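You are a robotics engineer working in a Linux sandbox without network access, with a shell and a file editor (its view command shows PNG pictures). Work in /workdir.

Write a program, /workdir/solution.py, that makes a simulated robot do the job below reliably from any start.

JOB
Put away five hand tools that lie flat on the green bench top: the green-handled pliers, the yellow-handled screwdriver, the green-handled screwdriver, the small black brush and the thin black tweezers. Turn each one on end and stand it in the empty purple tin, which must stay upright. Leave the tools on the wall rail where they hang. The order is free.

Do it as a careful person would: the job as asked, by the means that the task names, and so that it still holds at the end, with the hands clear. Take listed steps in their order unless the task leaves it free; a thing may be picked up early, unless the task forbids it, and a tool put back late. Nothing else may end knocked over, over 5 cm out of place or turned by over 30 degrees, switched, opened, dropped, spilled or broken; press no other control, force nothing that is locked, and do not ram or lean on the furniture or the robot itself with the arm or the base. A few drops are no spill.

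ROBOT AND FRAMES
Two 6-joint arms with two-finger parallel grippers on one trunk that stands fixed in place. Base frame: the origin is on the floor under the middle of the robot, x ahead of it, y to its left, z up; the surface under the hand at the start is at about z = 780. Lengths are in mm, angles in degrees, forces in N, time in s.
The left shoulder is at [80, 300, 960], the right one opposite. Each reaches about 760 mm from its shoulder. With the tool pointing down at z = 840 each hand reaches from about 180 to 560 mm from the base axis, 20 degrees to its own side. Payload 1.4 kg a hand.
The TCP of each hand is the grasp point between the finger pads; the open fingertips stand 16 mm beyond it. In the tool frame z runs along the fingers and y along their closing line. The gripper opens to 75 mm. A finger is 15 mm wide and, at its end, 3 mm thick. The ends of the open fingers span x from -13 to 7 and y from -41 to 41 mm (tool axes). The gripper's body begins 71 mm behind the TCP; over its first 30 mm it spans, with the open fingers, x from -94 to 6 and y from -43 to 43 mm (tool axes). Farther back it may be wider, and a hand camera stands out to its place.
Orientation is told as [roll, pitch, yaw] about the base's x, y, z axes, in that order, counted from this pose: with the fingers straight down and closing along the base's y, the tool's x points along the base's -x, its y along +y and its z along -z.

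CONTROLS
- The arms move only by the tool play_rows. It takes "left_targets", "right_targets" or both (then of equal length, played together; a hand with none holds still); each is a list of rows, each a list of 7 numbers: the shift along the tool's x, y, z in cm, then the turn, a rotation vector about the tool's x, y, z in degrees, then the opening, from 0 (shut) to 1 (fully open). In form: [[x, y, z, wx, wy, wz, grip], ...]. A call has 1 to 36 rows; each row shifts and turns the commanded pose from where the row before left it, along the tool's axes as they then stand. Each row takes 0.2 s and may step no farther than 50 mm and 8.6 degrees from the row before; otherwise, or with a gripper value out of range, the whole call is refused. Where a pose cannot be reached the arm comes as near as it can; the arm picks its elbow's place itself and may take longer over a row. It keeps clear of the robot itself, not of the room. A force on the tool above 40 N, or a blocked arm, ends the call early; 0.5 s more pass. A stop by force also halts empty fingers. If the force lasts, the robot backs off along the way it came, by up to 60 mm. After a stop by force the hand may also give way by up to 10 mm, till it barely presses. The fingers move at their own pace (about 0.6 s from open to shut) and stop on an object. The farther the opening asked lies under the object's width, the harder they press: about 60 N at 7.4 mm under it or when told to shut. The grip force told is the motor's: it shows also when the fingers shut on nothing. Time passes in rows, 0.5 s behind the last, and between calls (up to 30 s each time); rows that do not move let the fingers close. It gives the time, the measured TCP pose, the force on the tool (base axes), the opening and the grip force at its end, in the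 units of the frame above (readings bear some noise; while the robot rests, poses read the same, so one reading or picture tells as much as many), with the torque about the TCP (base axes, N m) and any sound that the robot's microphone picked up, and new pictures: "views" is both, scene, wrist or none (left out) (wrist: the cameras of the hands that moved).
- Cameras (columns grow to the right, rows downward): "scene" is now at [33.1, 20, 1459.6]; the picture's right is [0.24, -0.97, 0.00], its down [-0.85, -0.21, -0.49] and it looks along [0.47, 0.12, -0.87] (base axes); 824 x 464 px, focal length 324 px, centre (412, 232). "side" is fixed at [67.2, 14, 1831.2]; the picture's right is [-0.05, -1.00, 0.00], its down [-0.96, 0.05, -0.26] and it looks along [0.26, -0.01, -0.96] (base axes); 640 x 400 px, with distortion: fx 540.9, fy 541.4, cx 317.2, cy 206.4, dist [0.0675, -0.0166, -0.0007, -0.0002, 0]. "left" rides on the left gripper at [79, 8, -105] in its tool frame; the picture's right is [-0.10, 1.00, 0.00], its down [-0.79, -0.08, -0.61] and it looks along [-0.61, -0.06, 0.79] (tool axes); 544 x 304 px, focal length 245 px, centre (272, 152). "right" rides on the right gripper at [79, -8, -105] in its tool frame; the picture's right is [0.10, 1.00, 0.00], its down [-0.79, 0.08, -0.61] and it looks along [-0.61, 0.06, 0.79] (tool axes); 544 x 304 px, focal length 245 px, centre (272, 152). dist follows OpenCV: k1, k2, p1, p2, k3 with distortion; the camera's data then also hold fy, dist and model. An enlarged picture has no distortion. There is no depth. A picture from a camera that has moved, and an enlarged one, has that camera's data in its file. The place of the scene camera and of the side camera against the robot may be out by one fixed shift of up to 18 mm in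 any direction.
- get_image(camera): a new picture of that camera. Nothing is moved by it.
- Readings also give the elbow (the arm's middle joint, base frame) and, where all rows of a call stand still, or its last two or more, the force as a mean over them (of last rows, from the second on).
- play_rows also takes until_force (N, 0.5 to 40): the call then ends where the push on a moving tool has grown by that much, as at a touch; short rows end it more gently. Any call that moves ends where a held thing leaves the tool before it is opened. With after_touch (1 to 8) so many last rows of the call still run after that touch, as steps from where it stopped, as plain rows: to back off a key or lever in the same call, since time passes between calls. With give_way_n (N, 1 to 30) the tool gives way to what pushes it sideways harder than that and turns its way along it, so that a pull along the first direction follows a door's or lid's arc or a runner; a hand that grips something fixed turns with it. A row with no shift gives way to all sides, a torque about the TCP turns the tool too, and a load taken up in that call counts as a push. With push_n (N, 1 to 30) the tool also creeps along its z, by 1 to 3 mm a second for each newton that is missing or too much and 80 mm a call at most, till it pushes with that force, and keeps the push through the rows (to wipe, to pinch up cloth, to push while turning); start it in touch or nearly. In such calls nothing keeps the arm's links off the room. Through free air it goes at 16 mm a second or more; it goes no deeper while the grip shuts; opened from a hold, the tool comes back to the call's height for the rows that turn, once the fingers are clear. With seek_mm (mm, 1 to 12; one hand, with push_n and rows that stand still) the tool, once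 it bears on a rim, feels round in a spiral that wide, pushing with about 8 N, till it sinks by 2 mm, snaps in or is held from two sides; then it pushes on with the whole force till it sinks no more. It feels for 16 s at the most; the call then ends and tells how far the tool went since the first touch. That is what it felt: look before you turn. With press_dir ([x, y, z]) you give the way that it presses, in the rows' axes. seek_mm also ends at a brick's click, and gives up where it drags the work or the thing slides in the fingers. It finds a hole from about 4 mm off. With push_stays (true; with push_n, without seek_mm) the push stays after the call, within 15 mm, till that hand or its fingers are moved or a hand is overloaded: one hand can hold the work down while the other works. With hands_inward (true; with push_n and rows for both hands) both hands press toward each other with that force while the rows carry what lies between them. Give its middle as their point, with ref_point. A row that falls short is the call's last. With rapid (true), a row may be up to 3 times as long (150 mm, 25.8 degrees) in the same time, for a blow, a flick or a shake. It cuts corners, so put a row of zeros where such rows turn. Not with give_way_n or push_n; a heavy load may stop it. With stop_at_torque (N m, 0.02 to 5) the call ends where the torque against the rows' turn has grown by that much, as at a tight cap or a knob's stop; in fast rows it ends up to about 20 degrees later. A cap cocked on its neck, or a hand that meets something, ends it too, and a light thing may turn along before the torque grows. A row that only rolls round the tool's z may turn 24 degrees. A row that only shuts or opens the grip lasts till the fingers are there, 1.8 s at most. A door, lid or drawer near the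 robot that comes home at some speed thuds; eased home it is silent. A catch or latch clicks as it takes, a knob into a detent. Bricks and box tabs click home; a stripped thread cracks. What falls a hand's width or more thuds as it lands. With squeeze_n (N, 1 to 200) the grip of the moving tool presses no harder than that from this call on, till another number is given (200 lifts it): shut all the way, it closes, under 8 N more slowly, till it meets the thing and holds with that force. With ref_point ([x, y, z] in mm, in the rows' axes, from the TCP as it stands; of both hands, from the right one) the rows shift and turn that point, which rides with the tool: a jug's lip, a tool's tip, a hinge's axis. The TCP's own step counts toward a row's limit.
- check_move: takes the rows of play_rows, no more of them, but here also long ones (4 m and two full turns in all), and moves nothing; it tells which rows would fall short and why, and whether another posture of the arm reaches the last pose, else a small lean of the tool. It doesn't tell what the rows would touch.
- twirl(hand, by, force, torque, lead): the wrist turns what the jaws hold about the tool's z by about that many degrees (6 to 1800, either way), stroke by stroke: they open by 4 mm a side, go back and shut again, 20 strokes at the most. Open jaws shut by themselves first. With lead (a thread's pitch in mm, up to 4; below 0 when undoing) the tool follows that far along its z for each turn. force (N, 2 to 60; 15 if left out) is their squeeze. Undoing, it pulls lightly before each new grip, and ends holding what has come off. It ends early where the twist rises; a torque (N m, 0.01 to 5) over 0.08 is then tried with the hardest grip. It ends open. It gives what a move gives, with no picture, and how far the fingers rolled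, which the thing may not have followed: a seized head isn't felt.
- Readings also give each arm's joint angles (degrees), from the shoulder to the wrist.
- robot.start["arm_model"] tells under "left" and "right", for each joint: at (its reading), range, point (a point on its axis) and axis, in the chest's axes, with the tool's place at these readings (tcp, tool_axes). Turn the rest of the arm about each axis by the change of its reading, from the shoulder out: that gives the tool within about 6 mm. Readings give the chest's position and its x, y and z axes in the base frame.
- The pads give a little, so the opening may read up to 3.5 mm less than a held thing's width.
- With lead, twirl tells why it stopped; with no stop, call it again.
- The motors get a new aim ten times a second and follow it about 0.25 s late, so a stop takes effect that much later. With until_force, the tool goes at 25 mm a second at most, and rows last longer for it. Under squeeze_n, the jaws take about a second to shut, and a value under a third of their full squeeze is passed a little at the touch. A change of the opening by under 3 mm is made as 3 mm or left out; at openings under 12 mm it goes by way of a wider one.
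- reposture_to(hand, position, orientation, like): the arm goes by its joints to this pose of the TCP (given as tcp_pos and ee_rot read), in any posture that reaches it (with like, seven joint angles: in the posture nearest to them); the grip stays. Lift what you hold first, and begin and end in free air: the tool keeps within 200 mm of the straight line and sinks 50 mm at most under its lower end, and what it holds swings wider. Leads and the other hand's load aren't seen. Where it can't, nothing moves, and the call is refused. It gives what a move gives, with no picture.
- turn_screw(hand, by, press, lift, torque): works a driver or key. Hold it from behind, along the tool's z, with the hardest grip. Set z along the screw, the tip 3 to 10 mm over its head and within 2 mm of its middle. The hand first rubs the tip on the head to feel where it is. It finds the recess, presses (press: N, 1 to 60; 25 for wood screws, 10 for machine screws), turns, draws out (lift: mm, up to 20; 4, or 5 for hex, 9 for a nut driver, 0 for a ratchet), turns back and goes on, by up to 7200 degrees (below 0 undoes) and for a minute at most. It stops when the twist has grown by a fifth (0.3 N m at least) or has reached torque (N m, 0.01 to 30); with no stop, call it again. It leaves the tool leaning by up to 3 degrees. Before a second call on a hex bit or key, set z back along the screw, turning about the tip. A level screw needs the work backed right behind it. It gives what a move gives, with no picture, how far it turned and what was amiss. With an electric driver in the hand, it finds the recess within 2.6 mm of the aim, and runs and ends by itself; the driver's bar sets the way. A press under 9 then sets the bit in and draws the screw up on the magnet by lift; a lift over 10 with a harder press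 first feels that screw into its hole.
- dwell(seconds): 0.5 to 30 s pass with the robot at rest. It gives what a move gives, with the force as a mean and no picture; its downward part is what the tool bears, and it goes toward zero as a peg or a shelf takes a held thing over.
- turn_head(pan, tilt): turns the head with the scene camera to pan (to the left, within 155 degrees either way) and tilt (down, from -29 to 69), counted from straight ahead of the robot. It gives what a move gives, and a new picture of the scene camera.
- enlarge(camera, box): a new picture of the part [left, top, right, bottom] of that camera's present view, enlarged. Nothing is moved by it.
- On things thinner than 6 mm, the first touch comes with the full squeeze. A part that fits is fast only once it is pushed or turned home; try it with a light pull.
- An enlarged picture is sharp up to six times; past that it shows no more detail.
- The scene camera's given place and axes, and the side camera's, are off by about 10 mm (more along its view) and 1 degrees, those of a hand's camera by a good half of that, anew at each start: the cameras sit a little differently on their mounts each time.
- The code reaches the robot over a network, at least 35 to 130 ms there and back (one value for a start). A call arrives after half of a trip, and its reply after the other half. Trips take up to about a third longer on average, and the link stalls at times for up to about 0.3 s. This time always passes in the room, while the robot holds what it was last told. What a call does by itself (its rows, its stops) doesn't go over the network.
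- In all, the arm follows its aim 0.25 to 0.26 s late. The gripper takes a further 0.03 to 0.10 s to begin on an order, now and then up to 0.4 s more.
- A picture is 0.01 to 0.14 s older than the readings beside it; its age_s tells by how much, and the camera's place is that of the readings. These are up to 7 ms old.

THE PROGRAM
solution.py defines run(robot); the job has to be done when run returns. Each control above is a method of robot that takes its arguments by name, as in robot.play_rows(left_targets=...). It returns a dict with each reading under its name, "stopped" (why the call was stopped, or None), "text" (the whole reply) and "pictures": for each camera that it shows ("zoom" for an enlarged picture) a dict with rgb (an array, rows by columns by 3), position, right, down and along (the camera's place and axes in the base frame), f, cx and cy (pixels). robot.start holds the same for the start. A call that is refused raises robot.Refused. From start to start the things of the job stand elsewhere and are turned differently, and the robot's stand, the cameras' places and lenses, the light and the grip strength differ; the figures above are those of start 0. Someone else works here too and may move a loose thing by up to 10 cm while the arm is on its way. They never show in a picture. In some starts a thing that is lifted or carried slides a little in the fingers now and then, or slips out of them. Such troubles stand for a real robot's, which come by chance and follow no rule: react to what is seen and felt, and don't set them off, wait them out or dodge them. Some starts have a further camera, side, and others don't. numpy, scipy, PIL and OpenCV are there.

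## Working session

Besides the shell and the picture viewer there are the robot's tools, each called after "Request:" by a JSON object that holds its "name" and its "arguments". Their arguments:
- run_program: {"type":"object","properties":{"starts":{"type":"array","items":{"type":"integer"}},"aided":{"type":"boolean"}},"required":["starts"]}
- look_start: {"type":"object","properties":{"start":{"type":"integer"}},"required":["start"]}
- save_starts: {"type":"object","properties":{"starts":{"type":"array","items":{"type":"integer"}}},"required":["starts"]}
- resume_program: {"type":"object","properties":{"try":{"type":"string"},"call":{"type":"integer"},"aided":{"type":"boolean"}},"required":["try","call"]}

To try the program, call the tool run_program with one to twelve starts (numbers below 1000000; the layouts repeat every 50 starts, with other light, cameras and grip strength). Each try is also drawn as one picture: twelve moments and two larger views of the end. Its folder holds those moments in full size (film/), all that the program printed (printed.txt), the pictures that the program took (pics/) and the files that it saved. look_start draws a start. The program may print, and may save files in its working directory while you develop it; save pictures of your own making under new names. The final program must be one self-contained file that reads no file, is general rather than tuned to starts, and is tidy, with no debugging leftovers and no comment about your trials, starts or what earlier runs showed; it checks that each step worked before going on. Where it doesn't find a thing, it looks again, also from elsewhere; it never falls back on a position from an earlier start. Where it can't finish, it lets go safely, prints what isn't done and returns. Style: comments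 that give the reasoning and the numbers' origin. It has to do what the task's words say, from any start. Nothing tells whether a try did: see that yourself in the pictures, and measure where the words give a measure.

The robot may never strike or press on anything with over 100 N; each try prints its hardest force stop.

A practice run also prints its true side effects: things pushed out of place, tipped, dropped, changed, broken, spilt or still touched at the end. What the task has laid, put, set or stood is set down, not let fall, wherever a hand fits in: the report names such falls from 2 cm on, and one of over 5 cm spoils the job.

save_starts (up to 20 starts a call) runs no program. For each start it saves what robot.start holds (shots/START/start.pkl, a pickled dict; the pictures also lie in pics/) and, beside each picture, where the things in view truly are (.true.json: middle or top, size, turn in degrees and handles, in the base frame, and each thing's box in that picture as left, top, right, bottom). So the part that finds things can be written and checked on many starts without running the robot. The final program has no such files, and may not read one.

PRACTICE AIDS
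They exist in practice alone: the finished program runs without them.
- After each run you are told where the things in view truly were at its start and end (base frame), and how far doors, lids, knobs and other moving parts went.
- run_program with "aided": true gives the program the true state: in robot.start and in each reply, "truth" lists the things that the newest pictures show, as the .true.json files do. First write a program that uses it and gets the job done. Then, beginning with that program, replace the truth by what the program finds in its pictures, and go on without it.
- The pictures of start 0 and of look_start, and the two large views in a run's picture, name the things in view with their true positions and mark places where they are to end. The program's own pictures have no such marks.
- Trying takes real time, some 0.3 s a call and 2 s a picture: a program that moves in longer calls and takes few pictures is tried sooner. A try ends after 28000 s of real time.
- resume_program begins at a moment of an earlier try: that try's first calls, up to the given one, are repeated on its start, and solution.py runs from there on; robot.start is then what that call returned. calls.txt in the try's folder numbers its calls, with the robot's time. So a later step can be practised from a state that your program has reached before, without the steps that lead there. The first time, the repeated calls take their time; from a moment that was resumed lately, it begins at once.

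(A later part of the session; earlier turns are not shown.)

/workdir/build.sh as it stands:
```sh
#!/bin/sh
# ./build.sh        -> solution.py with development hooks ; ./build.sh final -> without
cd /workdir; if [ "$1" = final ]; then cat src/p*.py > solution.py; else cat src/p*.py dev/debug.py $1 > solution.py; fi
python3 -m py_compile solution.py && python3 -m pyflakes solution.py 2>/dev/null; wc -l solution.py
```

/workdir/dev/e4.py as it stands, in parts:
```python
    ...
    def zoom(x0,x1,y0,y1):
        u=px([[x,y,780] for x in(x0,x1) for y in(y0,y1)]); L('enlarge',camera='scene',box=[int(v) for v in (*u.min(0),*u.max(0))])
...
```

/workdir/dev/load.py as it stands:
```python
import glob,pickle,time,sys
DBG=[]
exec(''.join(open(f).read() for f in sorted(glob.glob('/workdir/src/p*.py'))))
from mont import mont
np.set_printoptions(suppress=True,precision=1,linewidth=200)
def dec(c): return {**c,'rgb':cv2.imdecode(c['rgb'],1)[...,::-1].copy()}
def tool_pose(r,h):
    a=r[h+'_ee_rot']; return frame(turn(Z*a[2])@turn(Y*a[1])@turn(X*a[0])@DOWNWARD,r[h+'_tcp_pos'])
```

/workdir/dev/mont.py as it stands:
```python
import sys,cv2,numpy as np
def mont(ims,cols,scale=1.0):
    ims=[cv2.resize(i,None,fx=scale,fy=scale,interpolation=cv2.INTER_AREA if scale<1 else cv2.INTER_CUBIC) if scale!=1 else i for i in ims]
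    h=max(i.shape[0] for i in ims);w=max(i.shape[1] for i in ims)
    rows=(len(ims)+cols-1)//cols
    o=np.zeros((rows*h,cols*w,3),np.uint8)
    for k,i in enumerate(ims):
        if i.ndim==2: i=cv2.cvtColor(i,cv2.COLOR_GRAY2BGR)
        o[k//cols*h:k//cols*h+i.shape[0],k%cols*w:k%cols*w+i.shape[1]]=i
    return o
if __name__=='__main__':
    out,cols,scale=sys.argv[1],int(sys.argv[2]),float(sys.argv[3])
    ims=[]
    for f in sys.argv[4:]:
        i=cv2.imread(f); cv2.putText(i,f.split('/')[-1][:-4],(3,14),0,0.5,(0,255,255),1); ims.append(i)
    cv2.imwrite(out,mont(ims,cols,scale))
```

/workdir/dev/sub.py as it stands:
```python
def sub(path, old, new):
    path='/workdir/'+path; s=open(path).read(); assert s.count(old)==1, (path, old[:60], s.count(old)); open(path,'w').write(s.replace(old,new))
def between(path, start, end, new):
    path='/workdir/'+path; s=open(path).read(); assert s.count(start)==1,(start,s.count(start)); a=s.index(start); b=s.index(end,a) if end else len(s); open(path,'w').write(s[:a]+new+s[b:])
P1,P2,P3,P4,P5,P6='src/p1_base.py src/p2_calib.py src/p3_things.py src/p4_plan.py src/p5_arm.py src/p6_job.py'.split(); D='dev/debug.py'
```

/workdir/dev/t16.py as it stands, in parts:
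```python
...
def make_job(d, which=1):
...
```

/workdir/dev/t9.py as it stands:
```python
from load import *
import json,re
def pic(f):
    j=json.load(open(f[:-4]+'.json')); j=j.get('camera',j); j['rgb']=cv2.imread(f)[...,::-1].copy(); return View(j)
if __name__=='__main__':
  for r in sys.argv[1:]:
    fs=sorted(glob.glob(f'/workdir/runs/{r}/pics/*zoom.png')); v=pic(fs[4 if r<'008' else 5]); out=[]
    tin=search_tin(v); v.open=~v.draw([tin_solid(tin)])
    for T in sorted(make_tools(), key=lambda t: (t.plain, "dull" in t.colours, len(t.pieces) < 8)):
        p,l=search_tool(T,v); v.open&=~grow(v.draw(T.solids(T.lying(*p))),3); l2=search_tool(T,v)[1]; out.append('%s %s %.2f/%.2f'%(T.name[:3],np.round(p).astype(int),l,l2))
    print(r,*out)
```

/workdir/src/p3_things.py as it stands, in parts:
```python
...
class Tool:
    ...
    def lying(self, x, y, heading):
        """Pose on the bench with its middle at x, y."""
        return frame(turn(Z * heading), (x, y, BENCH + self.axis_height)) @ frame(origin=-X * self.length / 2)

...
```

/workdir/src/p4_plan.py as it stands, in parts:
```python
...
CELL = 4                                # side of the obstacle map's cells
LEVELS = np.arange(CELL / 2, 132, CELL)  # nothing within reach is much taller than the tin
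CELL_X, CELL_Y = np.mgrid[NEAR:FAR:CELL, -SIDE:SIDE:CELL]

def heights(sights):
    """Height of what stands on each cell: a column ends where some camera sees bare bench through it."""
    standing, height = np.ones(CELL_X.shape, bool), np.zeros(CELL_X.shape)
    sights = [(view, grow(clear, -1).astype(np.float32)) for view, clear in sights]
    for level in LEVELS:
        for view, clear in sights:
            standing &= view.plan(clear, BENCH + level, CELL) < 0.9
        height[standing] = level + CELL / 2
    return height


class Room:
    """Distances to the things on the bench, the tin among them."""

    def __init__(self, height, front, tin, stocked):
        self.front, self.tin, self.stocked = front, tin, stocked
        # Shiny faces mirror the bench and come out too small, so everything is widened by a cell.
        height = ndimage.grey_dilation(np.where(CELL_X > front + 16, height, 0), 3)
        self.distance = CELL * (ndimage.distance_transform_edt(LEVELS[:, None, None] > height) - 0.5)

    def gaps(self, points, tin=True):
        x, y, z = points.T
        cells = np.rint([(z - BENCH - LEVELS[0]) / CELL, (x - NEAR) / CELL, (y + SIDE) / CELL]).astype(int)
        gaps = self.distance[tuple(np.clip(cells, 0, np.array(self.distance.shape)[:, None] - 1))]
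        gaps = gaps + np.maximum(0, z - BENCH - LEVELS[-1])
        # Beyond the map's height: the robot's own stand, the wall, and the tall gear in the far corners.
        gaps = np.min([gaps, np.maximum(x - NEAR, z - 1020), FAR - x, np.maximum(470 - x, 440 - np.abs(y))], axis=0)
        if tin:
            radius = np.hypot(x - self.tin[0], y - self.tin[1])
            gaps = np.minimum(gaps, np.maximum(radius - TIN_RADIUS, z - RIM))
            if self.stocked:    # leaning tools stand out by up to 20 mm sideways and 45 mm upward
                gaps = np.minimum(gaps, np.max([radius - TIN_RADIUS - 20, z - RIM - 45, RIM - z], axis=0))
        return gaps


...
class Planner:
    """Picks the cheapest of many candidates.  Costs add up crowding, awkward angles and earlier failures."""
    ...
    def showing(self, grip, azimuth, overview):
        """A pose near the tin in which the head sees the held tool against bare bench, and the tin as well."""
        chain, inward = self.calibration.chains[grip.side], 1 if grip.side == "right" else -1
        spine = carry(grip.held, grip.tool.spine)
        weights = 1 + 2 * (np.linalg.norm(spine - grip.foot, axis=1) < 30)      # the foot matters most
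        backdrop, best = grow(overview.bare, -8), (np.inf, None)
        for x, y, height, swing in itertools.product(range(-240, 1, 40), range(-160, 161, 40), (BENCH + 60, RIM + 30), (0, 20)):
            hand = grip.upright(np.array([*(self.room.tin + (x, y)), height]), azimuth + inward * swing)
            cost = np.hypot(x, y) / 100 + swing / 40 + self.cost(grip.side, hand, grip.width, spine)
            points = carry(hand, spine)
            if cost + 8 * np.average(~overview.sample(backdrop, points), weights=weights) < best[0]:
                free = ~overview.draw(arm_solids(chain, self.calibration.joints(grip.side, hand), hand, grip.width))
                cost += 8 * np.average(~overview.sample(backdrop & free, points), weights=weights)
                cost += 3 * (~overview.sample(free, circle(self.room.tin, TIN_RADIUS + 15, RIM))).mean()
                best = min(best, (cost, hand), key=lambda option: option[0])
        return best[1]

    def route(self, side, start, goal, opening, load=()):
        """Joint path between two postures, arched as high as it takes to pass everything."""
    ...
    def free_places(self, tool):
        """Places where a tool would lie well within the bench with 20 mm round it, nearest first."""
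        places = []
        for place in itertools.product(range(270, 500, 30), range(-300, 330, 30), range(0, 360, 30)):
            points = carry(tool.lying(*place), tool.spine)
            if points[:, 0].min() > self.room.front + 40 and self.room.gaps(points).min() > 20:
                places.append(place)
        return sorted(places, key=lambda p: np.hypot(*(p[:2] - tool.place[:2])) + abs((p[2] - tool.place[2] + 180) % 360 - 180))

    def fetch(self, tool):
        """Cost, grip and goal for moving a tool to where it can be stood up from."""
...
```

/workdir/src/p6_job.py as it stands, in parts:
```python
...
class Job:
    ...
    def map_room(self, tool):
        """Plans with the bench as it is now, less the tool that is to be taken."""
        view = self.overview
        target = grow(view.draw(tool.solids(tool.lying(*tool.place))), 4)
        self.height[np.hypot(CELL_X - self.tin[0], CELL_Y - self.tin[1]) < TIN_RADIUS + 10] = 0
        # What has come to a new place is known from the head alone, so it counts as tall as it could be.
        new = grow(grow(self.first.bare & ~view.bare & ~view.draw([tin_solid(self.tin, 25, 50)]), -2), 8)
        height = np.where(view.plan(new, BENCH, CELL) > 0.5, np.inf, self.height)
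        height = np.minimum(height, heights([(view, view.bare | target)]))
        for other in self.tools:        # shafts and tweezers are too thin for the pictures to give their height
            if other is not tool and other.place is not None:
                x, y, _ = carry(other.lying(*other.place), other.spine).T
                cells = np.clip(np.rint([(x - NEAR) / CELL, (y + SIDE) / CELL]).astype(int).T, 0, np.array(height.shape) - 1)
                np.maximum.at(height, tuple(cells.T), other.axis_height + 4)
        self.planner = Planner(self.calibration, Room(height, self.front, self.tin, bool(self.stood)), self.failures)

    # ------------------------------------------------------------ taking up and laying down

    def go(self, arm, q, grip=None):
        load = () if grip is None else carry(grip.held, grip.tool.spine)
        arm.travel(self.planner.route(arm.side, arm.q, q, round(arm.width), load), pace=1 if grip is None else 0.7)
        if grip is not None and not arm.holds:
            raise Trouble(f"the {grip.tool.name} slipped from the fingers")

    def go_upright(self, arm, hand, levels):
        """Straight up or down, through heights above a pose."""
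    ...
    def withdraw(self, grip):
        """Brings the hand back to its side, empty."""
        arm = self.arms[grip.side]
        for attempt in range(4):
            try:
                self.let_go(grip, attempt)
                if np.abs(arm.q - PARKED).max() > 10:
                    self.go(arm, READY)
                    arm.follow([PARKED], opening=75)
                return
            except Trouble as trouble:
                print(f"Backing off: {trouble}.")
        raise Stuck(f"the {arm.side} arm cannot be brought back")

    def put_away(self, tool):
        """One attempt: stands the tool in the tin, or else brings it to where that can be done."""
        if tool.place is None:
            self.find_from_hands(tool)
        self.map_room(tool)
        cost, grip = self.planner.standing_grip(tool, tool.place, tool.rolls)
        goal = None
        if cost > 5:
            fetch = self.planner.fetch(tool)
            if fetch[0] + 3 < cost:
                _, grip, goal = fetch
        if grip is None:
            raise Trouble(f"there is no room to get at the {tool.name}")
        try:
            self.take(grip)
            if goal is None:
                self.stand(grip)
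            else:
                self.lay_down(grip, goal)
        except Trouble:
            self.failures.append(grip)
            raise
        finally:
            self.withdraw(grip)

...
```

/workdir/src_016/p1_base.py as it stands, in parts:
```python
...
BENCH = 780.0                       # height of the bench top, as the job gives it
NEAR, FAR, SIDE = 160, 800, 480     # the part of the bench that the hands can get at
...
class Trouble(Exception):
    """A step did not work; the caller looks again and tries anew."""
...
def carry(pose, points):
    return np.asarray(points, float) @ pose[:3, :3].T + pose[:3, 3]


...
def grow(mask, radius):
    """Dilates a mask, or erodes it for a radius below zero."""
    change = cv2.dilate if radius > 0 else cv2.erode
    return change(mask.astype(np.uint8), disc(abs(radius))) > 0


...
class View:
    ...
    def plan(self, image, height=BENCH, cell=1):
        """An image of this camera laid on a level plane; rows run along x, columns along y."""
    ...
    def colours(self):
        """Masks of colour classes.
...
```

Request:
{"name": "run_program", "arguments": {"starts": [107,157,207,257,307]}}

```text
start 107: the program ran to its end; ended at 143 s after 71 calls; force stops 0; side effects: none; picture: runs/019_start107/film.png
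truly, at the start (base frame, mm): flat pliers middle [492.0, -237.0, 785.0], turned -180.0 degrees; tool tin middle [573.0, 39.0, 837.0], turned -171.0 degrees; anti-static brush middle [354.0, -58.0, 786.0], turned 41.0 degrees; cross-head screwdriver middle [450.0, -74.0, 789.0], turned -180.0 degrees; cross-head screwdriver middle [430.0, -254.0, 789.0], turned -180.0 degrees; tweezers middle [669.0, 266.0, 784.0], turned 107.0 degrees; supply board middle [430.0, 300.0, 789.0], turned -100.0 degrees; flat pliers moving half middle [463.0, -248.0, 785.0], turned to 0.0 degrees (shut 0.0, open 25.0); foam swab middle [514.0, 198.0, 784.0], turned -80.0 degrees; suspect fuse middle [371.0, 135.0, 785.0], turned -70.0 degrees; splicer battery middle [580.0, 350.0, 826.0], turned -90.0 degrees; hot air hose middle [572.0, -360.0, 795.0]; cooling fan module middle [480.0, 475.0, 794.0], turned -150.0 degrees; cooling fan rotor middle [490.0, 480.0, 796.0], turned to -0.0 degrees (shut 0.0, open 360.0); label tape middle [630.0, -320.0, 789.0], turned 180.0 degrees; spare driver direction slider middle [495.0, -521.0, 808.0], slid to 0.0 (shut 0.0, open 14.0)
truly, at the end (base frame, mm): flat pliers middle [492.0, -237.0, 785.0], turned -180.0 degrees; tool tin middle [573.0, 39.0, 837.0], turned -171.0 degrees; anti-static brush middle [354.0, -58.0, 786.0], turned 41.0 degrees; cross-head screwdriver middle [450.0, -74.0, 789.0], turned -180.0 degrees; cross-head screwdriver middle [430.0, -254.0, 789.0], turned -180.0 degrees; tweezers middle [465.0, 118.0, 784.0], turned 87.0 degrees; spare driver chuck middle [361.0, -545.0, 808.0], turned to -0.0 degrees (shut 0.0, open 360.0); red test probe middle [350.0, 604.0, 785.0], turned -90.0 degrees; black test probe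 middle [380.0, 604.0, 785.0], turned -90.0 degrees; spare driver trigger middle [435.0, -596.0, 808.0], slid to -0.0 (shut 0.0, open 6.0); spare cordless driver middle [448.0, -606.0, 808.0], turned 177.0 degrees; rubber foot middle [350.0, -735.0, 789.0], turned -80.0 degrees; cooling fan rotor middle [490.0, 480.0, 796.0], turned to -0.0 degrees (shut 0.0, open 360.0); cooling fan module middle [480.0, 475.0, 794.0], turned -150.0 degrees; spare driver direction slider middle [495.0, -521.0, 808.0], slid to 0.0 (shut 0.0, open 14.0); microscope power key middle [650.0, 591.0, 1009.0], slid to -0.0 (shut 0.0, open 3.0)
truly, parts that move: flat pliers moving half turns from 0 (shut) to 25 (open) degrees: 0 at the start, 0 to 0 on the way, 0 at the end; cooling fan rotor turns from 0 (shut) to 360 (open) degrees: -0 at the start, -0 to -0 on the way, -0 at the end; spare driver direction slider slides from 0 (shut) to 14 (open) mm: 0 at the start, 0 to 0 on the way, 0 at the end; spare driver trigger slides from 0 (shut) to 6 (open) mm: -0 at the start, -0 to -0 on the way, -0 at the end; hot air station power switch turns from -7 (shut) to 7 (open) degrees: -7 at the start, -7 to -7 on the way, -7 at the end; spare driver chuck turns from 0 (shut) to 360 (open) degrees: -0 at the start, -0 to -0 on the way, -0 at the end; tweezers sprung leg turns from 0 (shut) to 4 (open) degrees: -0 at the start, -0 to 4.2 on the way, -0 at the end; microscope power key slides from 0 (shut) to 3 (open) mm: -0 at the start, -0 to -0 on the way, -0 at the end
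tweL lay | t 143 calls 71 cpu 23

start 157: the program ran to its end; ended at 143 s after 71 calls; force stops 0; side effects: none; picture: runs/019_start157/film.png
truly, at the start (base frame, mm): flat pliers middle [492.0, -237.0, 785.0], turned -180.0 degrees; tool tin middle [573.0, 39.0, 837.0], turned -171.0 degrees; anti-static brush middle [354.0, -58.0, 786.0], turned 41.0 degrees; cross-head screwdriver middle [450.0, -74.0, 789.0], turned -180.0 degrees; cross-head screwdriver middle [430.0, -254.0, 789.0], turned -180.0 degrees; tweezers middle [669.0, 266.0, 784.0], turned 107.0 degrees; supply board middle [430.0, 300.0, 789.0], turned -100.0 degrees; flat pliers moving half middle [463.0, -248.0, 785.0], turned to 0.0 degrees (shut 0.0, open 25.0); foam swab middle [514.0, 198.0, 784.0], turned -80.0 degrees; suspect fuse middle [371.0, 135.0, 785.0], turned -70.0 degrees; splicer battery middle [580.0, 350.0, 826.0], turned -90.0 degrees; hot air hose middle [572.0, -360.0, 795.0]; cooling fan module middle [480.0, 475.0, 794.0], turned -150.0 degrees; cooling fan rotor middle [490.0, 480.0, 796.0], turned to -0.0 degrees (shut 0.0, open 360.0); label tape middle [630.0, -320.0, 789.0], turned 180.0 degrees; spare driver direction slider middle [495.0, -521.0, 808.0], slid to 0.0 (shut 0.0, open 14.0)
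truly, at the end (base frame, mm): flat pliers middle [492.0, -237.0, 785.0], turned -180.0 degrees; tool tin middle [573.0, 39.0, 837.0], turned -171.0 degrees; anti-static brush middle [354.0, -58.0, 786.0], turned 41.0 degrees; cross-head screwdriver middle [450.0, -74.0, 789.0], turned -180.0 degrees; cross-head screwdriver middle [430.0, -254.0, 789.0], turned -180.0 degrees; tweezers middle [406.0, 217.0, 784.0], turned 149.0 degrees; spare driver chuck middle [361.0, -545.0, 808.0], turned to -0.0 degrees (shut 0.0, open 360.0); red test probe middle [350.0, 604.0, 785.0], turned -90.0 degrees; black test probe middle [380.0, 604.0, 785.0], turned -90.0 degrees; spare driver trigger middle [435.0, -596.0, 808.0], slid to -0.0 (shut 0.0, open 6.0); spare cordless driver middle [448.0, -606.0, 808.0], turned 177.0 degrees; chassis board screw middle [479.0, 694.0, 822.0], slid to 0.0 (shut 0.0, open 5.0); rubber foot middle [350.0, -735.0, 789.0], turned -80.0 degrees; cooling fan rotor middle [490.0, 480.0, 796.0], turned to -0.0 degrees (shut 0.0, open 360.0); cooling fan module middle [480.0, 475.0, 794.0], turned -150.0 degrees; spare driver direction slider middle [495.0, -521.0, 808.0], slid to 0.0 (shut 0.0, open 14.0)
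truly, parts that move: flat pliers moving half turns from 0 (shut) to 25 (open) degrees: 0 at the start, 0 to 0 on the way, 0 at the end; cooling fan rotor turns from 0 (shut) to 360 (open) degrees: -0 at the start, -0 to -0 on the way, -0 at the end; spare driver direction slider slides from 0 (shut) to 14 (open) mm: 0 at the start, 0 to 0 on the way, 0 at the end; spare driver chuck turns from 0 (shut) to 360 (open) degrees: -0 at the start, -0 to -0 on the way, -0 at the end; spare driver trigger slides from 0 (shut) to 6 (open) mm: -0 at the start, -0 to -0 on the way, -0 at the end; chassis board screw slides from 0 (shut) to 5 (open) mm: 0 at the start, 0 to 0 on the way, 0 at the end; microscope power key slides from 0 (shut) to 3 (open) mm: -0 at the start, -0 to -0 on the way, -0 at the end; tweezers sprung leg turns from 0 (shut) to 4 (open) degrees: -0 at the start, -0 to 4.2 on the way, -0 at the end
tweL lay | t 143 calls 71 cpu 23

start 207: the program ran to its end; ended at 139 s after 70 calls; force stops 0; side effects: none; picture: runs/019_start207/film.png
truly, at the start (base frame, mm): flat pliers middle [492.0, -237.0, 785.0], turned -180.0 degrees; tool tin middle [573.0, 39.0, 837.0], turned -171.0 degrees; anti-static brush middle [354.0, -58.0, 786.0], turned 41.0 degrees; cross-head screwdriver middle [450.0, -74.0, 789.0], turned -180.0 degrees; cross-head screwdriver middle [430.0, -254.0, 789.0], turned -180.0 degrees; tweezers middle [669.0, 266.0, 784.0], turned 107.0 degrees; supply board middle [430.0, 300.0, 789.0], turned -100.0 degrees; flat pliers moving half middle [463.0, -248.0, 785.0], turned to 0.0 degrees (shut 0.0, open 25.0); foam swab middle [514.0, 198.0, 784.0], turned -80.0 degrees; suspect fuse middle [371.0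, 135.0, 785.0], turned -70.0 degrees; splicer battery middle [580.0, 350.0, 826.0], turned -90.0 degrees; hot air hose middle [572.0, -360.0, 795.0]; cooling fan module middle [480.0, 475.0, 794.0], turned -150.0 degrees; cooling fan rotor middle [490.0, 480.0, 796.0], turned to -0.0 degrees (shut 0.0, open 360.0); label tape middle [630.0, -320.0, 789.0], turned 180.0 degrees; spare driver direction slider middle [495.0, -521.0, 808.0], slid to 0.0 (shut 0.0, open 14.0)
truly, at the end (base frame, mm): flat pliers middle [492.0, -237.0, 785.0], turned -180.0 degrees; tool tin middle [573.0, 39.0, 837.0], turned -171.0 degrees; anti-static brush middle [354.0, -58.0, 786.0], turned 41.0 degrees; cross-head screwdriver middle [450.0, -74.0, 789.0], turned -180.0 degrees; cross-head screwdriver middle [430.0, -254.0, 789.0], turned -180.0 degrees; tweezers middle [464.0, 146.0, 784.0], turned 58.0 degrees; spare driver chuck middle [361.0, -545.0, 808.0], turned to -0.0 degrees (shut 0.0, open 360.0); red test probe middle [350.0, 604.0, 785.0], turned -90.0 degrees; black test probe middle [380.0, 604.0, 785.0], turned -90.0 degrees; spare driver trigger middle [435.0, -596.0, 808.0], slid to -0.0 (shut 0.0, open 6.0); spare cordless driver middle [448.0, -606.0, 808.0], turned 177.0 degrees; rubber foot middle [350.0, -735.0, 789.0], turned -80.0 degrees; cooling fan rotor middle [490.0, 480.0, 796.0], turned to -0.0 degrees (shut 0.0, open 360.0); cooling fan module middle [480.0, 475.0, 794.0], turned -150.0 degrees; spare driver direction slider middle [495.0, -521.0, 808.0], slid to 0.0 (shut 0.0, open 14.0); rubber foot middle [355.0, -761.0, 789.0], turned -80.0 degrees
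truly, parts that move: flat pliers moving half turns from 0 (shut) to 25 (open) degrees: 0 at the start, 0 to 0 on the way, 0 at the end; cooling fan rotor turns from 0 (shut) to 360 (open) degrees: -0 at the start, -0 to -0 on the way, -0 at the end; spare driver direction slider slides from 0 (shut) to 14 (open) mm: 0 at the start, 0 to 0 on the way, 0 at the end; spare driver chuck turns from 0 (shut) to 360 (open) degrees: -0 at the start, -0 to -0 on the way, -0 at the end; spare driver trigger slides from 0 (shut) to 6 (open) mm: -0 at the start, -0 to -0 on the way, -0 at the end; microscope power key slides from 0 (shut) to 3 (open) mm: -0 at the start, -0 to -0 on the way, -0 at the end; tweezers sprung leg turns from 0 (shut) to 4 (open) degrees: -0 at the start, -0 to 4.2 on the way, -0 at the end; hot air station power switch turns from -7 (shut) to 7 (open) degrees: -7 at the start, -7 to -7 on the way, -7 at the end
tweL lay | t 139 calls 70 cpu 23

start 257: the program ran to its end; ended at 139 s after 71 calls; force stops 0; side effects: none; picture: runs/019_start257/film.png
truly, at the start (base frame, mm): flat pliers middle [492.0, -237.0, 785.0], turned -180.0 degrees; tool tin middle [573.0, 39.0, 837.0], turned -171.0 degrees; anti-static brush middle [354.0, -58.0, 786.0], turned 41.0 degrees; cross-head screwdriver middle [450.0, -74.0, 789.0], turned -180.0 degrees; cross-head screwdriver middle [430.0, -254.0, 789.0], turned -180.0 degrees; tweezers middle [669.0, 266.0, 784.0], turned 107.0 degrees; supply board middle [430.0, 300.0, 789.0], turned -100.0 degrees; flat pliers moving half middle [463.0, -248.0, 785.0], turned to 0.0 degrees (shut 0.0, open 25.0); foam swab middle [514.0, 198.0, 784.0], turned -80.0 degrees; suspect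 fuse middle [371.0, 135.0, 785.0], turned -70.0 degrees; splicer battery middle [580.0, 350.0, 826.0], turned -90.0 degrees; hot air hose middle [572.0, -360.0, 795.0]; cooling fan module middle [480.0, 475.0, 794.0], turned -150.0 degrees; cooling fan rotor middle [490.0, 480.0, 796.0], turned to -0.0 degrees (shut 0.0, open 360.0); label tape middle [630.0, -320.0, 789.0], turned 180.0 degrees; spare driver direction slider middle [495.0, -521.0, 808.0], slid to 0.0 (shut 0.0, open 14.0)
truly, at the end (base frame, mm): flat pliers middle [492.0, -237.0, 785.0], turned -180.0 degrees; tool tin middle [573.0, 39.0, 837.0], turned -171.0 degrees; anti-static brush middle [354.0, -58.0, 786.0], turned 41.0 degrees; cross-head screwdriver middle [450.0, -74.0, 789.0], turned -180.0 degrees; cross-head screwdriver middle [430.0, -254.0, 789.0], turned -180.0 degrees; tweezers middle [408.0, 215.0, 784.0], turned 149.0 degrees; spare driver chuck middle [361.0, -545.0, 808.0], turned to -0.0 degrees (shut 0.0, open 360.0); red test probe middle [350.0, 604.0, 785.0], turned -90.0 degrees; black test probe middle [380.0, 604.0, 785.0], turned -90.0 degrees; spare driver trigger middle [435.0, -596.0, 808.0], slid to -0.0 (shut 0.0, open 6.0); spare cordless driver middle [448.0, -606.0, 808.0], turned 177.0 degrees; rubber foot middle [350.0, -735.0, 789.0], turned -80.0 degrees; spare driver direction slider middle [495.0, -521.0, 808.0], slid to 0.0 (shut 0.0, open 14.0); rubber foot middle [355.0, -761.0, 789.0], turned -80.0 degrees; cooling fan rotor middle [490.0, 480.0, 796.0], turned to -0.0 degrees (shut 0.0, open 360.0); cooling fan module middle [480.0, 475.0, 794.0], turned -150.0 degrees
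truly, parts that move: flat pliers moving half turns from 0 (shut) to 25 (open) degrees: 0 at the start, 0 to 0 on the way, 0 at the end; cooling fan rotor turns from 0 (shut) to 360 (open) degrees: -0 at the start, -0 to -0 on the way, -0 at the end; spare driver direction slider slides from 0 (shut) to 14 (open) mm: 0 at the start, 0 to 0 on the way, 0 at the end; spare driver chuck turns from 0 (shut) to 360 (open) degrees: -0 at the start, -0 to -0 on the way, -0 at the end; spare driver trigger slides from 0 (shut) to 6 (open) mm: -0 at the start, -0 to -0 on the way, -0 at the end; microscope power key slides from 0 (shut) to 3 (open) mm: -0 at the start, -0 to -0 on the way, -0 at the end; tweezers sprung leg turns from 0 (shut) to 4 (open) degrees: -0 at the start, -0 to 4.2 on the way, -0 at the end; hot air station power switch turns from -7 (shut) to 7 (open) degrees: -7 at the start, -7 to -7 on the way, -7 at the end
tweL lay | t 139 calls 71 cpu 23

start 307: the program ran to its end; ended at 147 s after 74 calls; force stops 0; side effects: none; picture: runs/019_start307/film.png
truly, at the start (base frame, mm): flat pliers middle [492.0, -237.0, 785.0], turned -180.0 degrees; tool tin middle [573.0, 39.0, 837.0], turned -171.0 degrees; anti-static brush middle [354.0, -58.0, 786.0], turned 41.0 degrees; cross-head screwdriver middle [450.0, -74.0, 789.0], turned -180.0 degrees; cross-head screwdriver middle [430.0, -254.0, 789.0], turned -180.0 degrees; tweezers middle [669.0, 266.0, 784.0], turned 107.0 degrees; supply board middle [430.0, 300.0, 789.0], turned -100.0 degrees; flat pliers moving half middle [463.0, -248.0, 785.0], turned to 0.0 degrees (shut 0.0, open 25.0); foam swab middle [514.0, 198.0, 784.0], turned -80.0 degrees; suspect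 fuse middle [371.0, 135.0, 785.0], turned -70.0 degrees; splicer battery middle [580.0, 350.0, 826.0], turned -90.0 degrees; hot air hose middle [572.0, -360.0, 795.0]; cooling fan module middle [480.0, 475.0, 794.0], turned -150.0 degrees; cooling fan rotor middle [490.0, 480.0, 796.0], turned to -0.0 degrees (shut 0.0, open 360.0); label tape middle [630.0, -320.0, 789.0], turned 180.0 degrees; spare driver direction slider middle [495.0, -521.0, 808.0], slid to 0.0 (shut 0.0, open 14.0)
truly, at the end (base frame, mm): flat pliers middle [492.0, -237.0, 785.0], turned -180.0 degrees; tool tin middle [573.0, 39.0, 837.0], turned -171.0 degrees; anti-static brush middle [354.0, -58.0, 786.0], turned 41.0 degrees; cross-head screwdriver middle [450.0, -74.0, 789.0], turned -180.0 degrees; cross-head screwdriver middle [430.0, -254.0, 789.0], turned -180.0 degrees; tweezers middle [496.0, 177.0, 788.0], turned 58.0 degrees; spare driver chuck middle [361.0, -545.0, 808.0], turned to -0.0 degrees (shut 0.0, open 360.0); red test probe middle [350.0, 604.0, 785.0], turned -90.0 degrees; black test probe middle [380.0, 604.0, 785.0], turned -90.0 degrees; spare driver trigger middle [435.0, -596.0, 808.0], slid to -0.0 (shut 0.0, open 6.0); spare cordless driver middle [448.0, -606.0, 808.0], turned 177.0 degrees; rubber foot middle [350.0, -735.0, 789.0], turned -80.0 degrees; spare driver direction slider middle [495.0, -521.0, 808.0], slid to 0.0 (shut 0.0, open 14.0); rubber foot middle [355.0, -761.0, 789.0], turned -80.0 degrees; cooling fan rotor middle [490.0, 480.0, 796.0], turned to -0.0 degrees (shut 0.0, open 360.0); cooling fan module middle [480.0, 475.0, 794.0], turned -150.0 degrees
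truly, parts that move: flat pliers moving half turns from 0 (shut) to 25 (open) degrees: 0 at the start, 0 to 0 on the way, 0 at the end; cooling fan rotor turns from 0 (shut) to 360 (open) degrees: -0 at the start, -0 to -0 on the way, -0 at the end; spare driver direction slider slides from 0 (shut) to 14 (open) mm: 0 at the start, 0 to 0 on the way, 0 at the end; hot air station power switch turns from -7 (shut) to 7 (open) degrees: -7 at the start, -7 to -7 on the way, -7 at the end; microscope power key slides from 0 (shut) to 3 (open) mm: -0 at the start, -0 to -0 on the way, -0 at the end; spare driver chuck turns from 0 (shut) to 360 (open) degrees: -0 at the start, -0 to -0 on the way, -0 at the end; spare driver trigger slides from 0 (shut) to 6 (open) mm: -0 at the start, -0 to -0 on the way, -0 at the end; tweezers sprung leg turns from 0 (shut) to 4 (open) degrees: -0 at the start, -0 to 4.2 on the way, -0 at the end
tweL lay | t 147 calls 74 cpu 23
```

```bash
cd /workdir/dev && cat > t19.py <<'E'
from t9 import *
out=[]
for run in sys.argv[1:]:
    d='/workdir/runs/'+run
    v=pic(sorted(glob.glob(d+'/pics/*zoom.png'))[4])
    im=v.rgb[...,::-1].copy()//2
    im[v.bare&~v.colours['bench']]=(255,255,255)
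    im[v.bare&v.colours['green']]=(0,0,255)
    im[~v.bare&v.colours['green']]=(255,0,255)
    f='/workdir/v/t_%s.png'%run; cv2.imwrite(f,im[:360]); out.append(f)
os.system('python3 mont.py /workdir/v/a.png 2 1 '+' '.join(out))
E
sed -i '1a import os' t19.py; python3 t19.py 019_start307 019_start257 017_start54 017_start53 016_start61 015_start51
```

```text
(no output)
```

View /workdir/v/a.png

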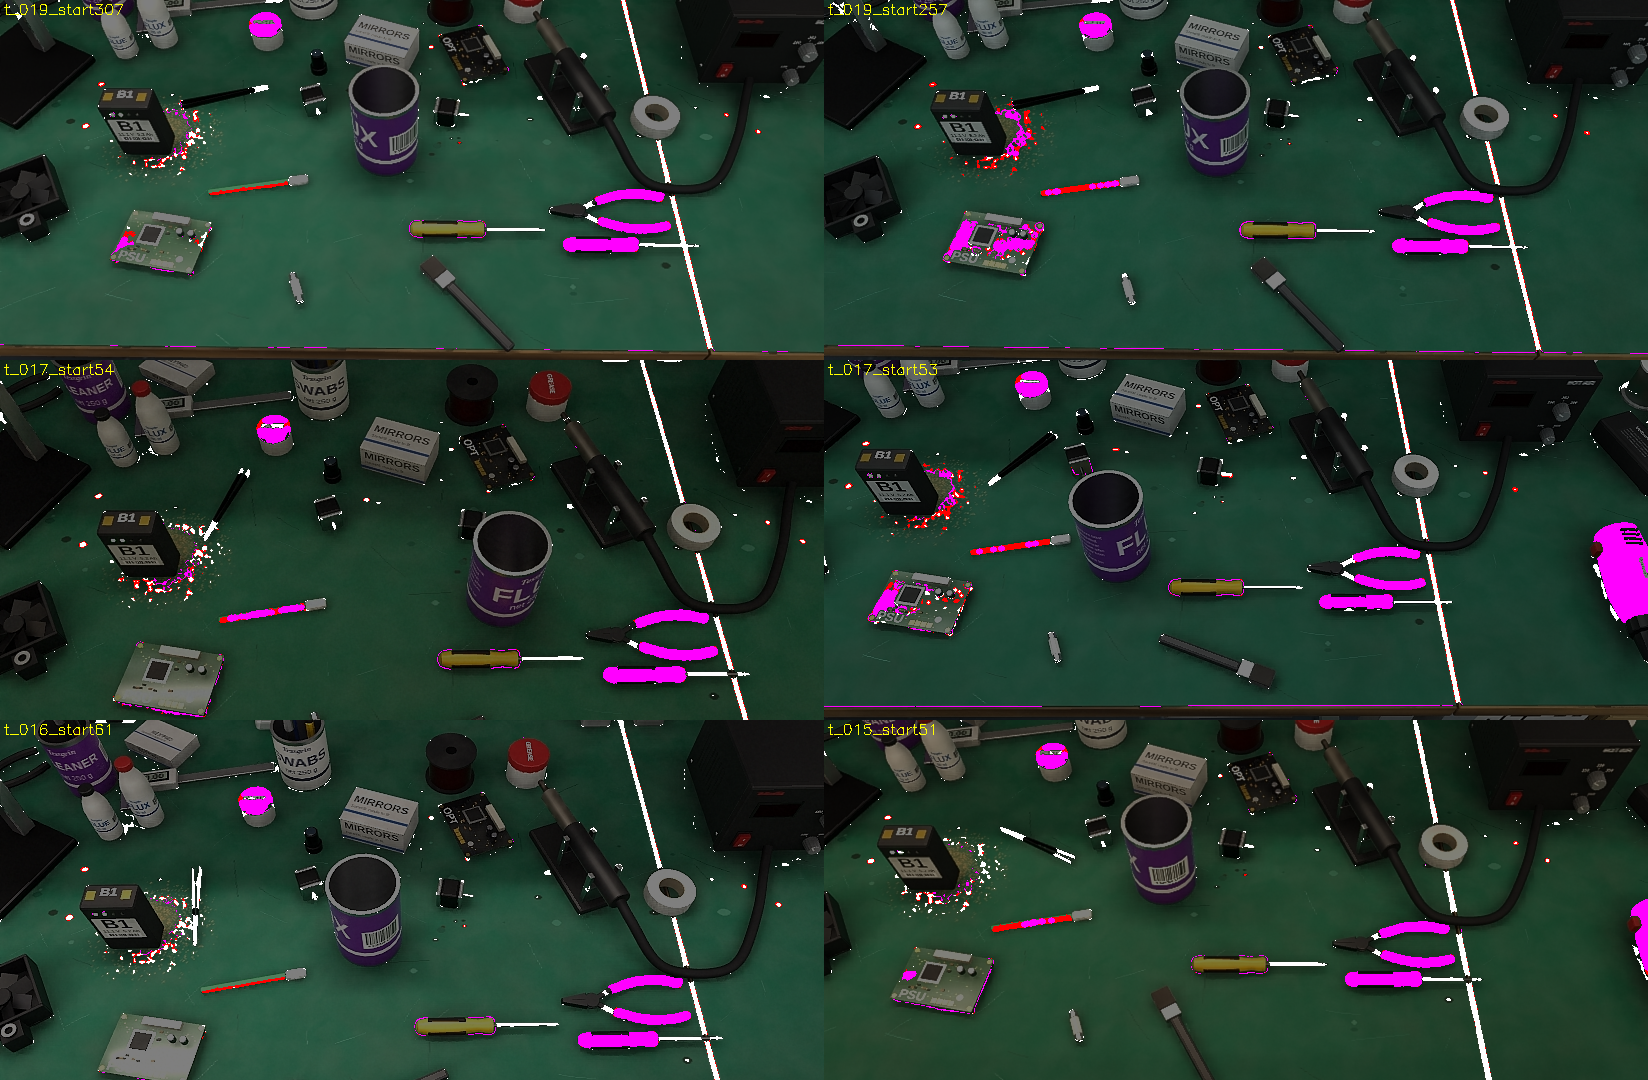

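```bash
cd /workdir/dev && cat > t20.py <<'E'
from t9 import *
import os
out=[]
for d in sorted(glob.glob('/workdir/runs/01[3-9]_start*')):
    zs=sorted(glob.glob(d+'/pics/*zoom.png'))
    if len(zs)<5: continue
    v=pic(zs[4])
    g=v.plan(v.colours['green'],BENCH+4,2)>0.25
    n,labels,st,_=cv2.connectedComponentsWithStats(g.astype(np.uint8))
    L=np.hypot(*st[:,2:4].T)*2
    rows=[]
    for i in range(1,n):
        x=NEAR+2*(st[i,1]+st[i,3]/2); y=2*(st[i,0]+st[i,2]/2)-SIDE
        if L[i]>30 and 380<x<650 and 120<y<400 and st[i,3]*2<130: rows.append('(%d,%d L%d w%.0f)'%(x,y,L[i],st[i,4]*4/L[i]))
    print(d[-12:],' '.join(rows))
E
python3 t20.py
```

```text
/013_start11 (406,220 L103 w9)
/013_start12 (422,194 L102 w6)
/013_start13 (454,215 L100 w9) (512,311 L38 w6)
s/013_start3 (512,276 L101 w5) (577,369 L34 w6) (638,394 L46 w5)
s/013_start6 (403,146 L98 w8) (443,261 L37 w6) (457,243 L31 w5)
s/013_start9 (464,226 L98 w7) (515,342 L75 w8) (551,313 L31 w5) (580,335 L32 w6)
/014_start14 (454,253 L100 w5) (496,382 L41 w6) (516,350 L31 w6)
/014_start15 (421,382 L92 w14) (426,324 L51 w8) (500,266 L102 w10) (588,370 L108 w11)
/014_start16 (469,197 L101 w9) (518,306 L65 w7) (588,311 L36 w6)
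/014_start17 (450,299 L53 w11) (509,168 L103 w10) (583,265 L58 w10) (629,285 L62 w6)
/014_start18 (407,333 L40 w5) (466,204 L98 w9) (503,327 L38 w4) (522,302 L31 w4)
s/014_start6 (403,146 L98 w8) (443,261 L37 w6) (457,243 L31 w5)
/015_start17 (450,298 L54 w11) (509,168 L103 w10) (583,265 L58 w10) (629,285 L62 w6)
/015_start19 (431,308 L106 w7)
/015_start50 (415,224 L103 w10) (473,322 L41 w6)
/015_start51 (405,298 L31 w2) (485,257 L101 w10)
/015_start52 (478,217 L105 w10) (532,328 L67 w8) (601,331 L37 w6)
/015_start53 (511,290 L103 w10) (597,399 L111 w11)
/016_start54 (414,181 L105 w9) (451,312 L44 w7) (468,281 L32 w7)
/016_start55 (407,257 L101 w9) (458,372 L76 w7)
/016_start57 (432,298 L77 w17) (427,352 L61 w9) (520,222 L107 w10) (601,331 L137 w15)
/016_start58 (465,234 L103 w9) (517,346 L66 w8)
/016_start60 (406,253 L100 w8) (467,354 L44 w7)
/016_start61 (399,200 L98 w4)
/017_start52 (478,216 L103 w10) (517,347 L40 w7) (537,320 L41 w9)
/017_start53 (511,290 L103 w10) (597,399 L111 w11)
/017_start54 (415,181 L105 w9) (454,317 L39 w5) (467,286 L49 w5)
/017_start56 (423,157 L101 w9) (471,266 L55 w6) (501,250 L36 w5)
/017_start57 (432,298 L77 w17) (427,352 L61 w9) (520,222 L107 w10) (601,331 L137 w15)
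s/017_start7 (390,315 L34 w2) (421,368 L35 w5) (510,227 L105 w10) (561,346 L81 w8) (632,340 L31 w6)
018_start102 (475,205 L102 w10) (534,300 L35 w6)
018_start103 (398,344 L36 w2) (432,300 L48 w2) (520,258 L103 w10) (556,397 L44 w7) (563,364 L32 w3)
018_start107 (446,348 L55 w11) (448,286 L78 w13) (534,209 L105 w10) (630,314 L127 w11)
/018_start52 (478,217 L105 w10) (532,328 L67 w8) (601,333 L40 w6)
/018_start53 (510,290 L102 w10) (592,398 L124 w11)
s/018_start7 (390,313 L31 w2) (421,367 L36 w5) (509,227 L105 w10) (562,338 L67 w7) (632,338 L34 w5)
019_start107 (446,348 L55 w11) (447,286 L78 w13) (534,209 L105 w10) (630,314 L127 w11)
019_start157 (424,346 L42 w8) (508,207 L100 w10) (589,316 L130 w14)
019_start207 (431,338 L60 w11) (438,269 L64 w10) (516,205 L101 w10) (579,296 L64 w10) (628,318 L59 w5)
019_start257 (431,269 L85 w15) (435,328 L69 w14) (508,200 L102 w9) (598,303 L114 w13) (623,287 L33 w6)
019_start307 (428,350 L40 w8) (508,211 L100 w5) (549,326 L38 w4) (566,305 L31 w5)
```

```bash
cd /workdir/dev && python3 - <<'E'
from sub import *
sub(P4,'''def heights(sights):''','''def cells(points):
    """Rows and columns of the cells under points."""
    index = np.rint((np.asarray(points)[:, :2] - (NEAR, -SIDE)) / CELL).astype(int)
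    return tuple(np.clip(index, 0, np.array(CELL_X.shape) - 1).T)


def heights(sights):''')
between(P4,'class Room:','        gaps = gaps + np.maximum(0, z','''def sticks(view, mask):
    """Points on long, thin, straight things in a mask."""
    plan = (view.plan(mask, BENCH + 4, 2) > 0.25).astype(np.uint8)
    found = [np.zeros((0, 2))]
    for outline in cv2.findContours(plan, cv2.RETR_EXTERNAL, cv2.CHAIN_APPROX_NONE)[0]:
        width, length = 2 * np.sort(cv2.minAreaRect(outline)[1])
        if width < 16 and length > 50:
            found.append(2 * outline[:, 0, ::-1] + (NEAR, -SIDE))
    return np.vstack(found)


class Room:
    """Distances to the things on the bench, the tin among them.  clear: cells where the head sees bare bench."""

    def __init__(self, height, clear, front, tin, stocked):
        self.clear, self.front, self.tin, self.stocked = clear, front, tin, stocked
        # Shiny faces mirror the bench and come out too small, so everything is widened by a cell.
        height = ndimage.grey_dilation(np.where(CELL_X > front + 16, height, 0), 3)
        self.distance = CELL * (ndimage.distance_transform_edt(LEVELS[:, None, None] > height) - 0.5)

    def gaps(self, points, tin=True):
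        x, y, z = points.T
        level = np.clip(np.rint((z - BENCH - LEVELS[0]) / CELL).astype(int), 0, len(LEVELS) - 1)
        gaps = self.distance[(level, *cells(points))]
''')
sub(P4,'''        """Places where a tool would lie well within the bench with 20 mm round it, nearest first."""''','''        """Places where a tool would lie well within the bench and in sight, with 20 mm round it; nearest first."""''')
sub(P4,'''            if points[:, 0].min() > self.room.front + 40 and self.room.gaps(points).min() > 20:''','''            if points[:, 0].min() > self.room.front + 40 and self.room.clear[cells(points)].all() and self.room.gaps(points).min() > 20:''')
between(P6,'        for other in self.tools:        # shafts','\n    # ------------------------------------------------------------ taking','''        # Shafts, tweezers and the swab's green stick are too thin for the pictures to give their height.
        np.maximum.at(height, cells(sticks(view, view.colours["green"] & ~target)), 8)
        for other in self.tools:
            if other is not tool and other.place is not None:
                np.maximum.at(height, cells(carry(other.lying(*other.place), other.spine)), other.axis_height + 4)
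        clear = grow(view.plan(view.bare | target, BENCH, CELL) > 0.5, -3)
        self.planner = Planner(self.calibration, Room(height, clear, self.front, self.tin, bool(self.stood)), self.failures)
''')
E
cd /workdir && ./build.sh && cd dev && cat > t21.py <<'E'
from t16 import *
import os
out=[]
for run in sys.argv[1:]:
    j=make_job('/workdir/runs/'+run,0); T=j.tools[1]; j.map_room(T); R=j.planner.room
    im=np.zeros(CELL_X.shape+(3,),np.uint8); im[...,1]=R.clear*80; im[...,2]=(R.distance[1]<0)*255
    pl=j.planner.free_places(T)
    for p in pl: im[cells([p])+(0,)]=255
    f='/workdir/v/t_%s.png'%run; cv2.imwrite(f,cv2.resize(im[::-1,::-1],None,fx=3,fy=3,interpolation=0)); out.append(f)
    f=j.planner.fetch(T); g=f[1]
    print(run,len(pl),[len(j.planner.free_places(t)) for t in j.tools],'%.1f'%f[0],g and (g.side,g.along,g.sense,g.tilt,g.roll,g.skew),f[2])
os.system('python3 mont.py /workdir/v/a.png 2 1 '+' '.join(out))
E
python3 t21.py 019_start307 017_start54 017_start52 016_start61
```

```text
1671 solution.py
019_start307 90 [21, 90, 66, 53, 53] 5.1 ('left', 72, 1, 0, -20, -15) (420, 120, 60)
017_start54 240 [71, 240, 192, 154, 154] 3.0 ('left', 72, -1, -10, 0, 15) (480, 120, 240)
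017_start52 114 [12, 114, 66, 39, 39] 3.8 ('left', 94, 1, -20, -10, 15) (300, -240, 90)
016_start61 189 [46, 189, 138, 104, 104] 3.7 ('left', 107, -1, -20, 10, 0) (420, -30, 300)
```

View /workdir/v/a.png

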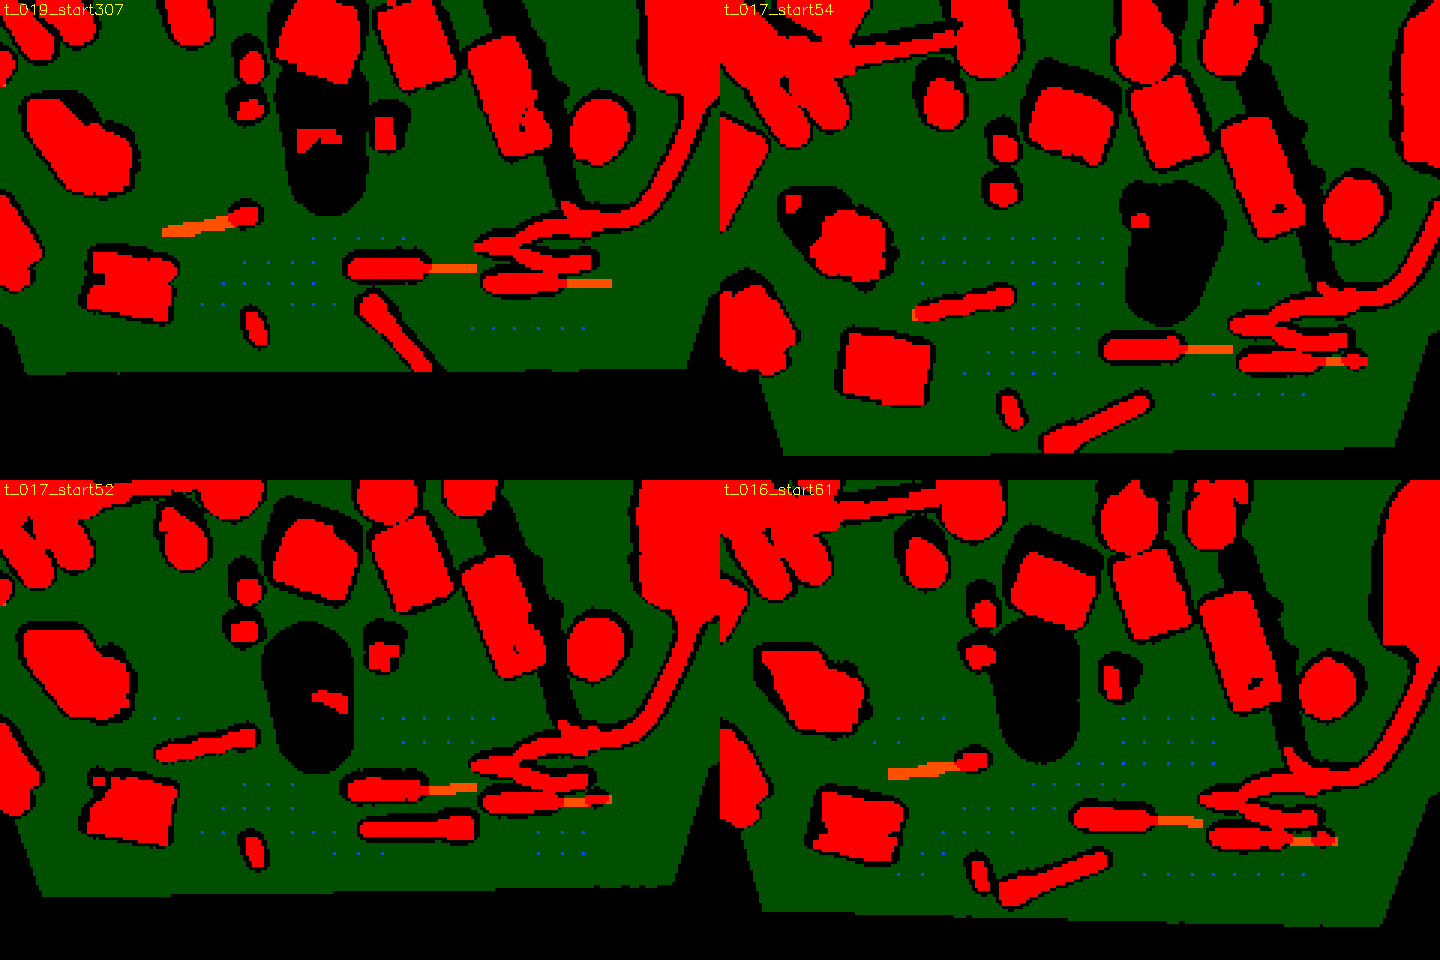

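```bash
cd /workdir/dev && python3 - <<'E'
from sub import *
sub(P4,'''            cost = np.hypot(x, y) / 100 + swing / 40 + self.cost(grip.side, hand, grip.width, spine)
            points = carry(hand, spine)
''','''            points = carry(hand, spine)
            cost = np.hypot(x, y) / 100 + swing / 40 + self.cost(grip.side, hand, grip.width, spine)
            cost += 2 * (points[:, 0].min() < self.room.front + 30)     # what slips should land on the bench
''')
sub(P4,'''        return best[1]

    def route''','''        if best[1] is None:
            raise Trouble(f"there is no room to look at the {grip.tool.name} in the hand")
        return best[1]

    def route''')
sub(P6,'''        except Trouble:
            self.failures.append(grip)''','''        except (Trouble, self.robot.Refused):
            self.failures.append(grip)''')
sub(P6,'''            except Trouble as trouble:
                print(f"Looking again: {trouble}.")''','''            except (Trouble, self.robot.Refused) as trouble:
                print(f"Looking again: {trouble}.")''')
E
cd /workdir && ./build.sh
```

```text
1674 solution.py
```

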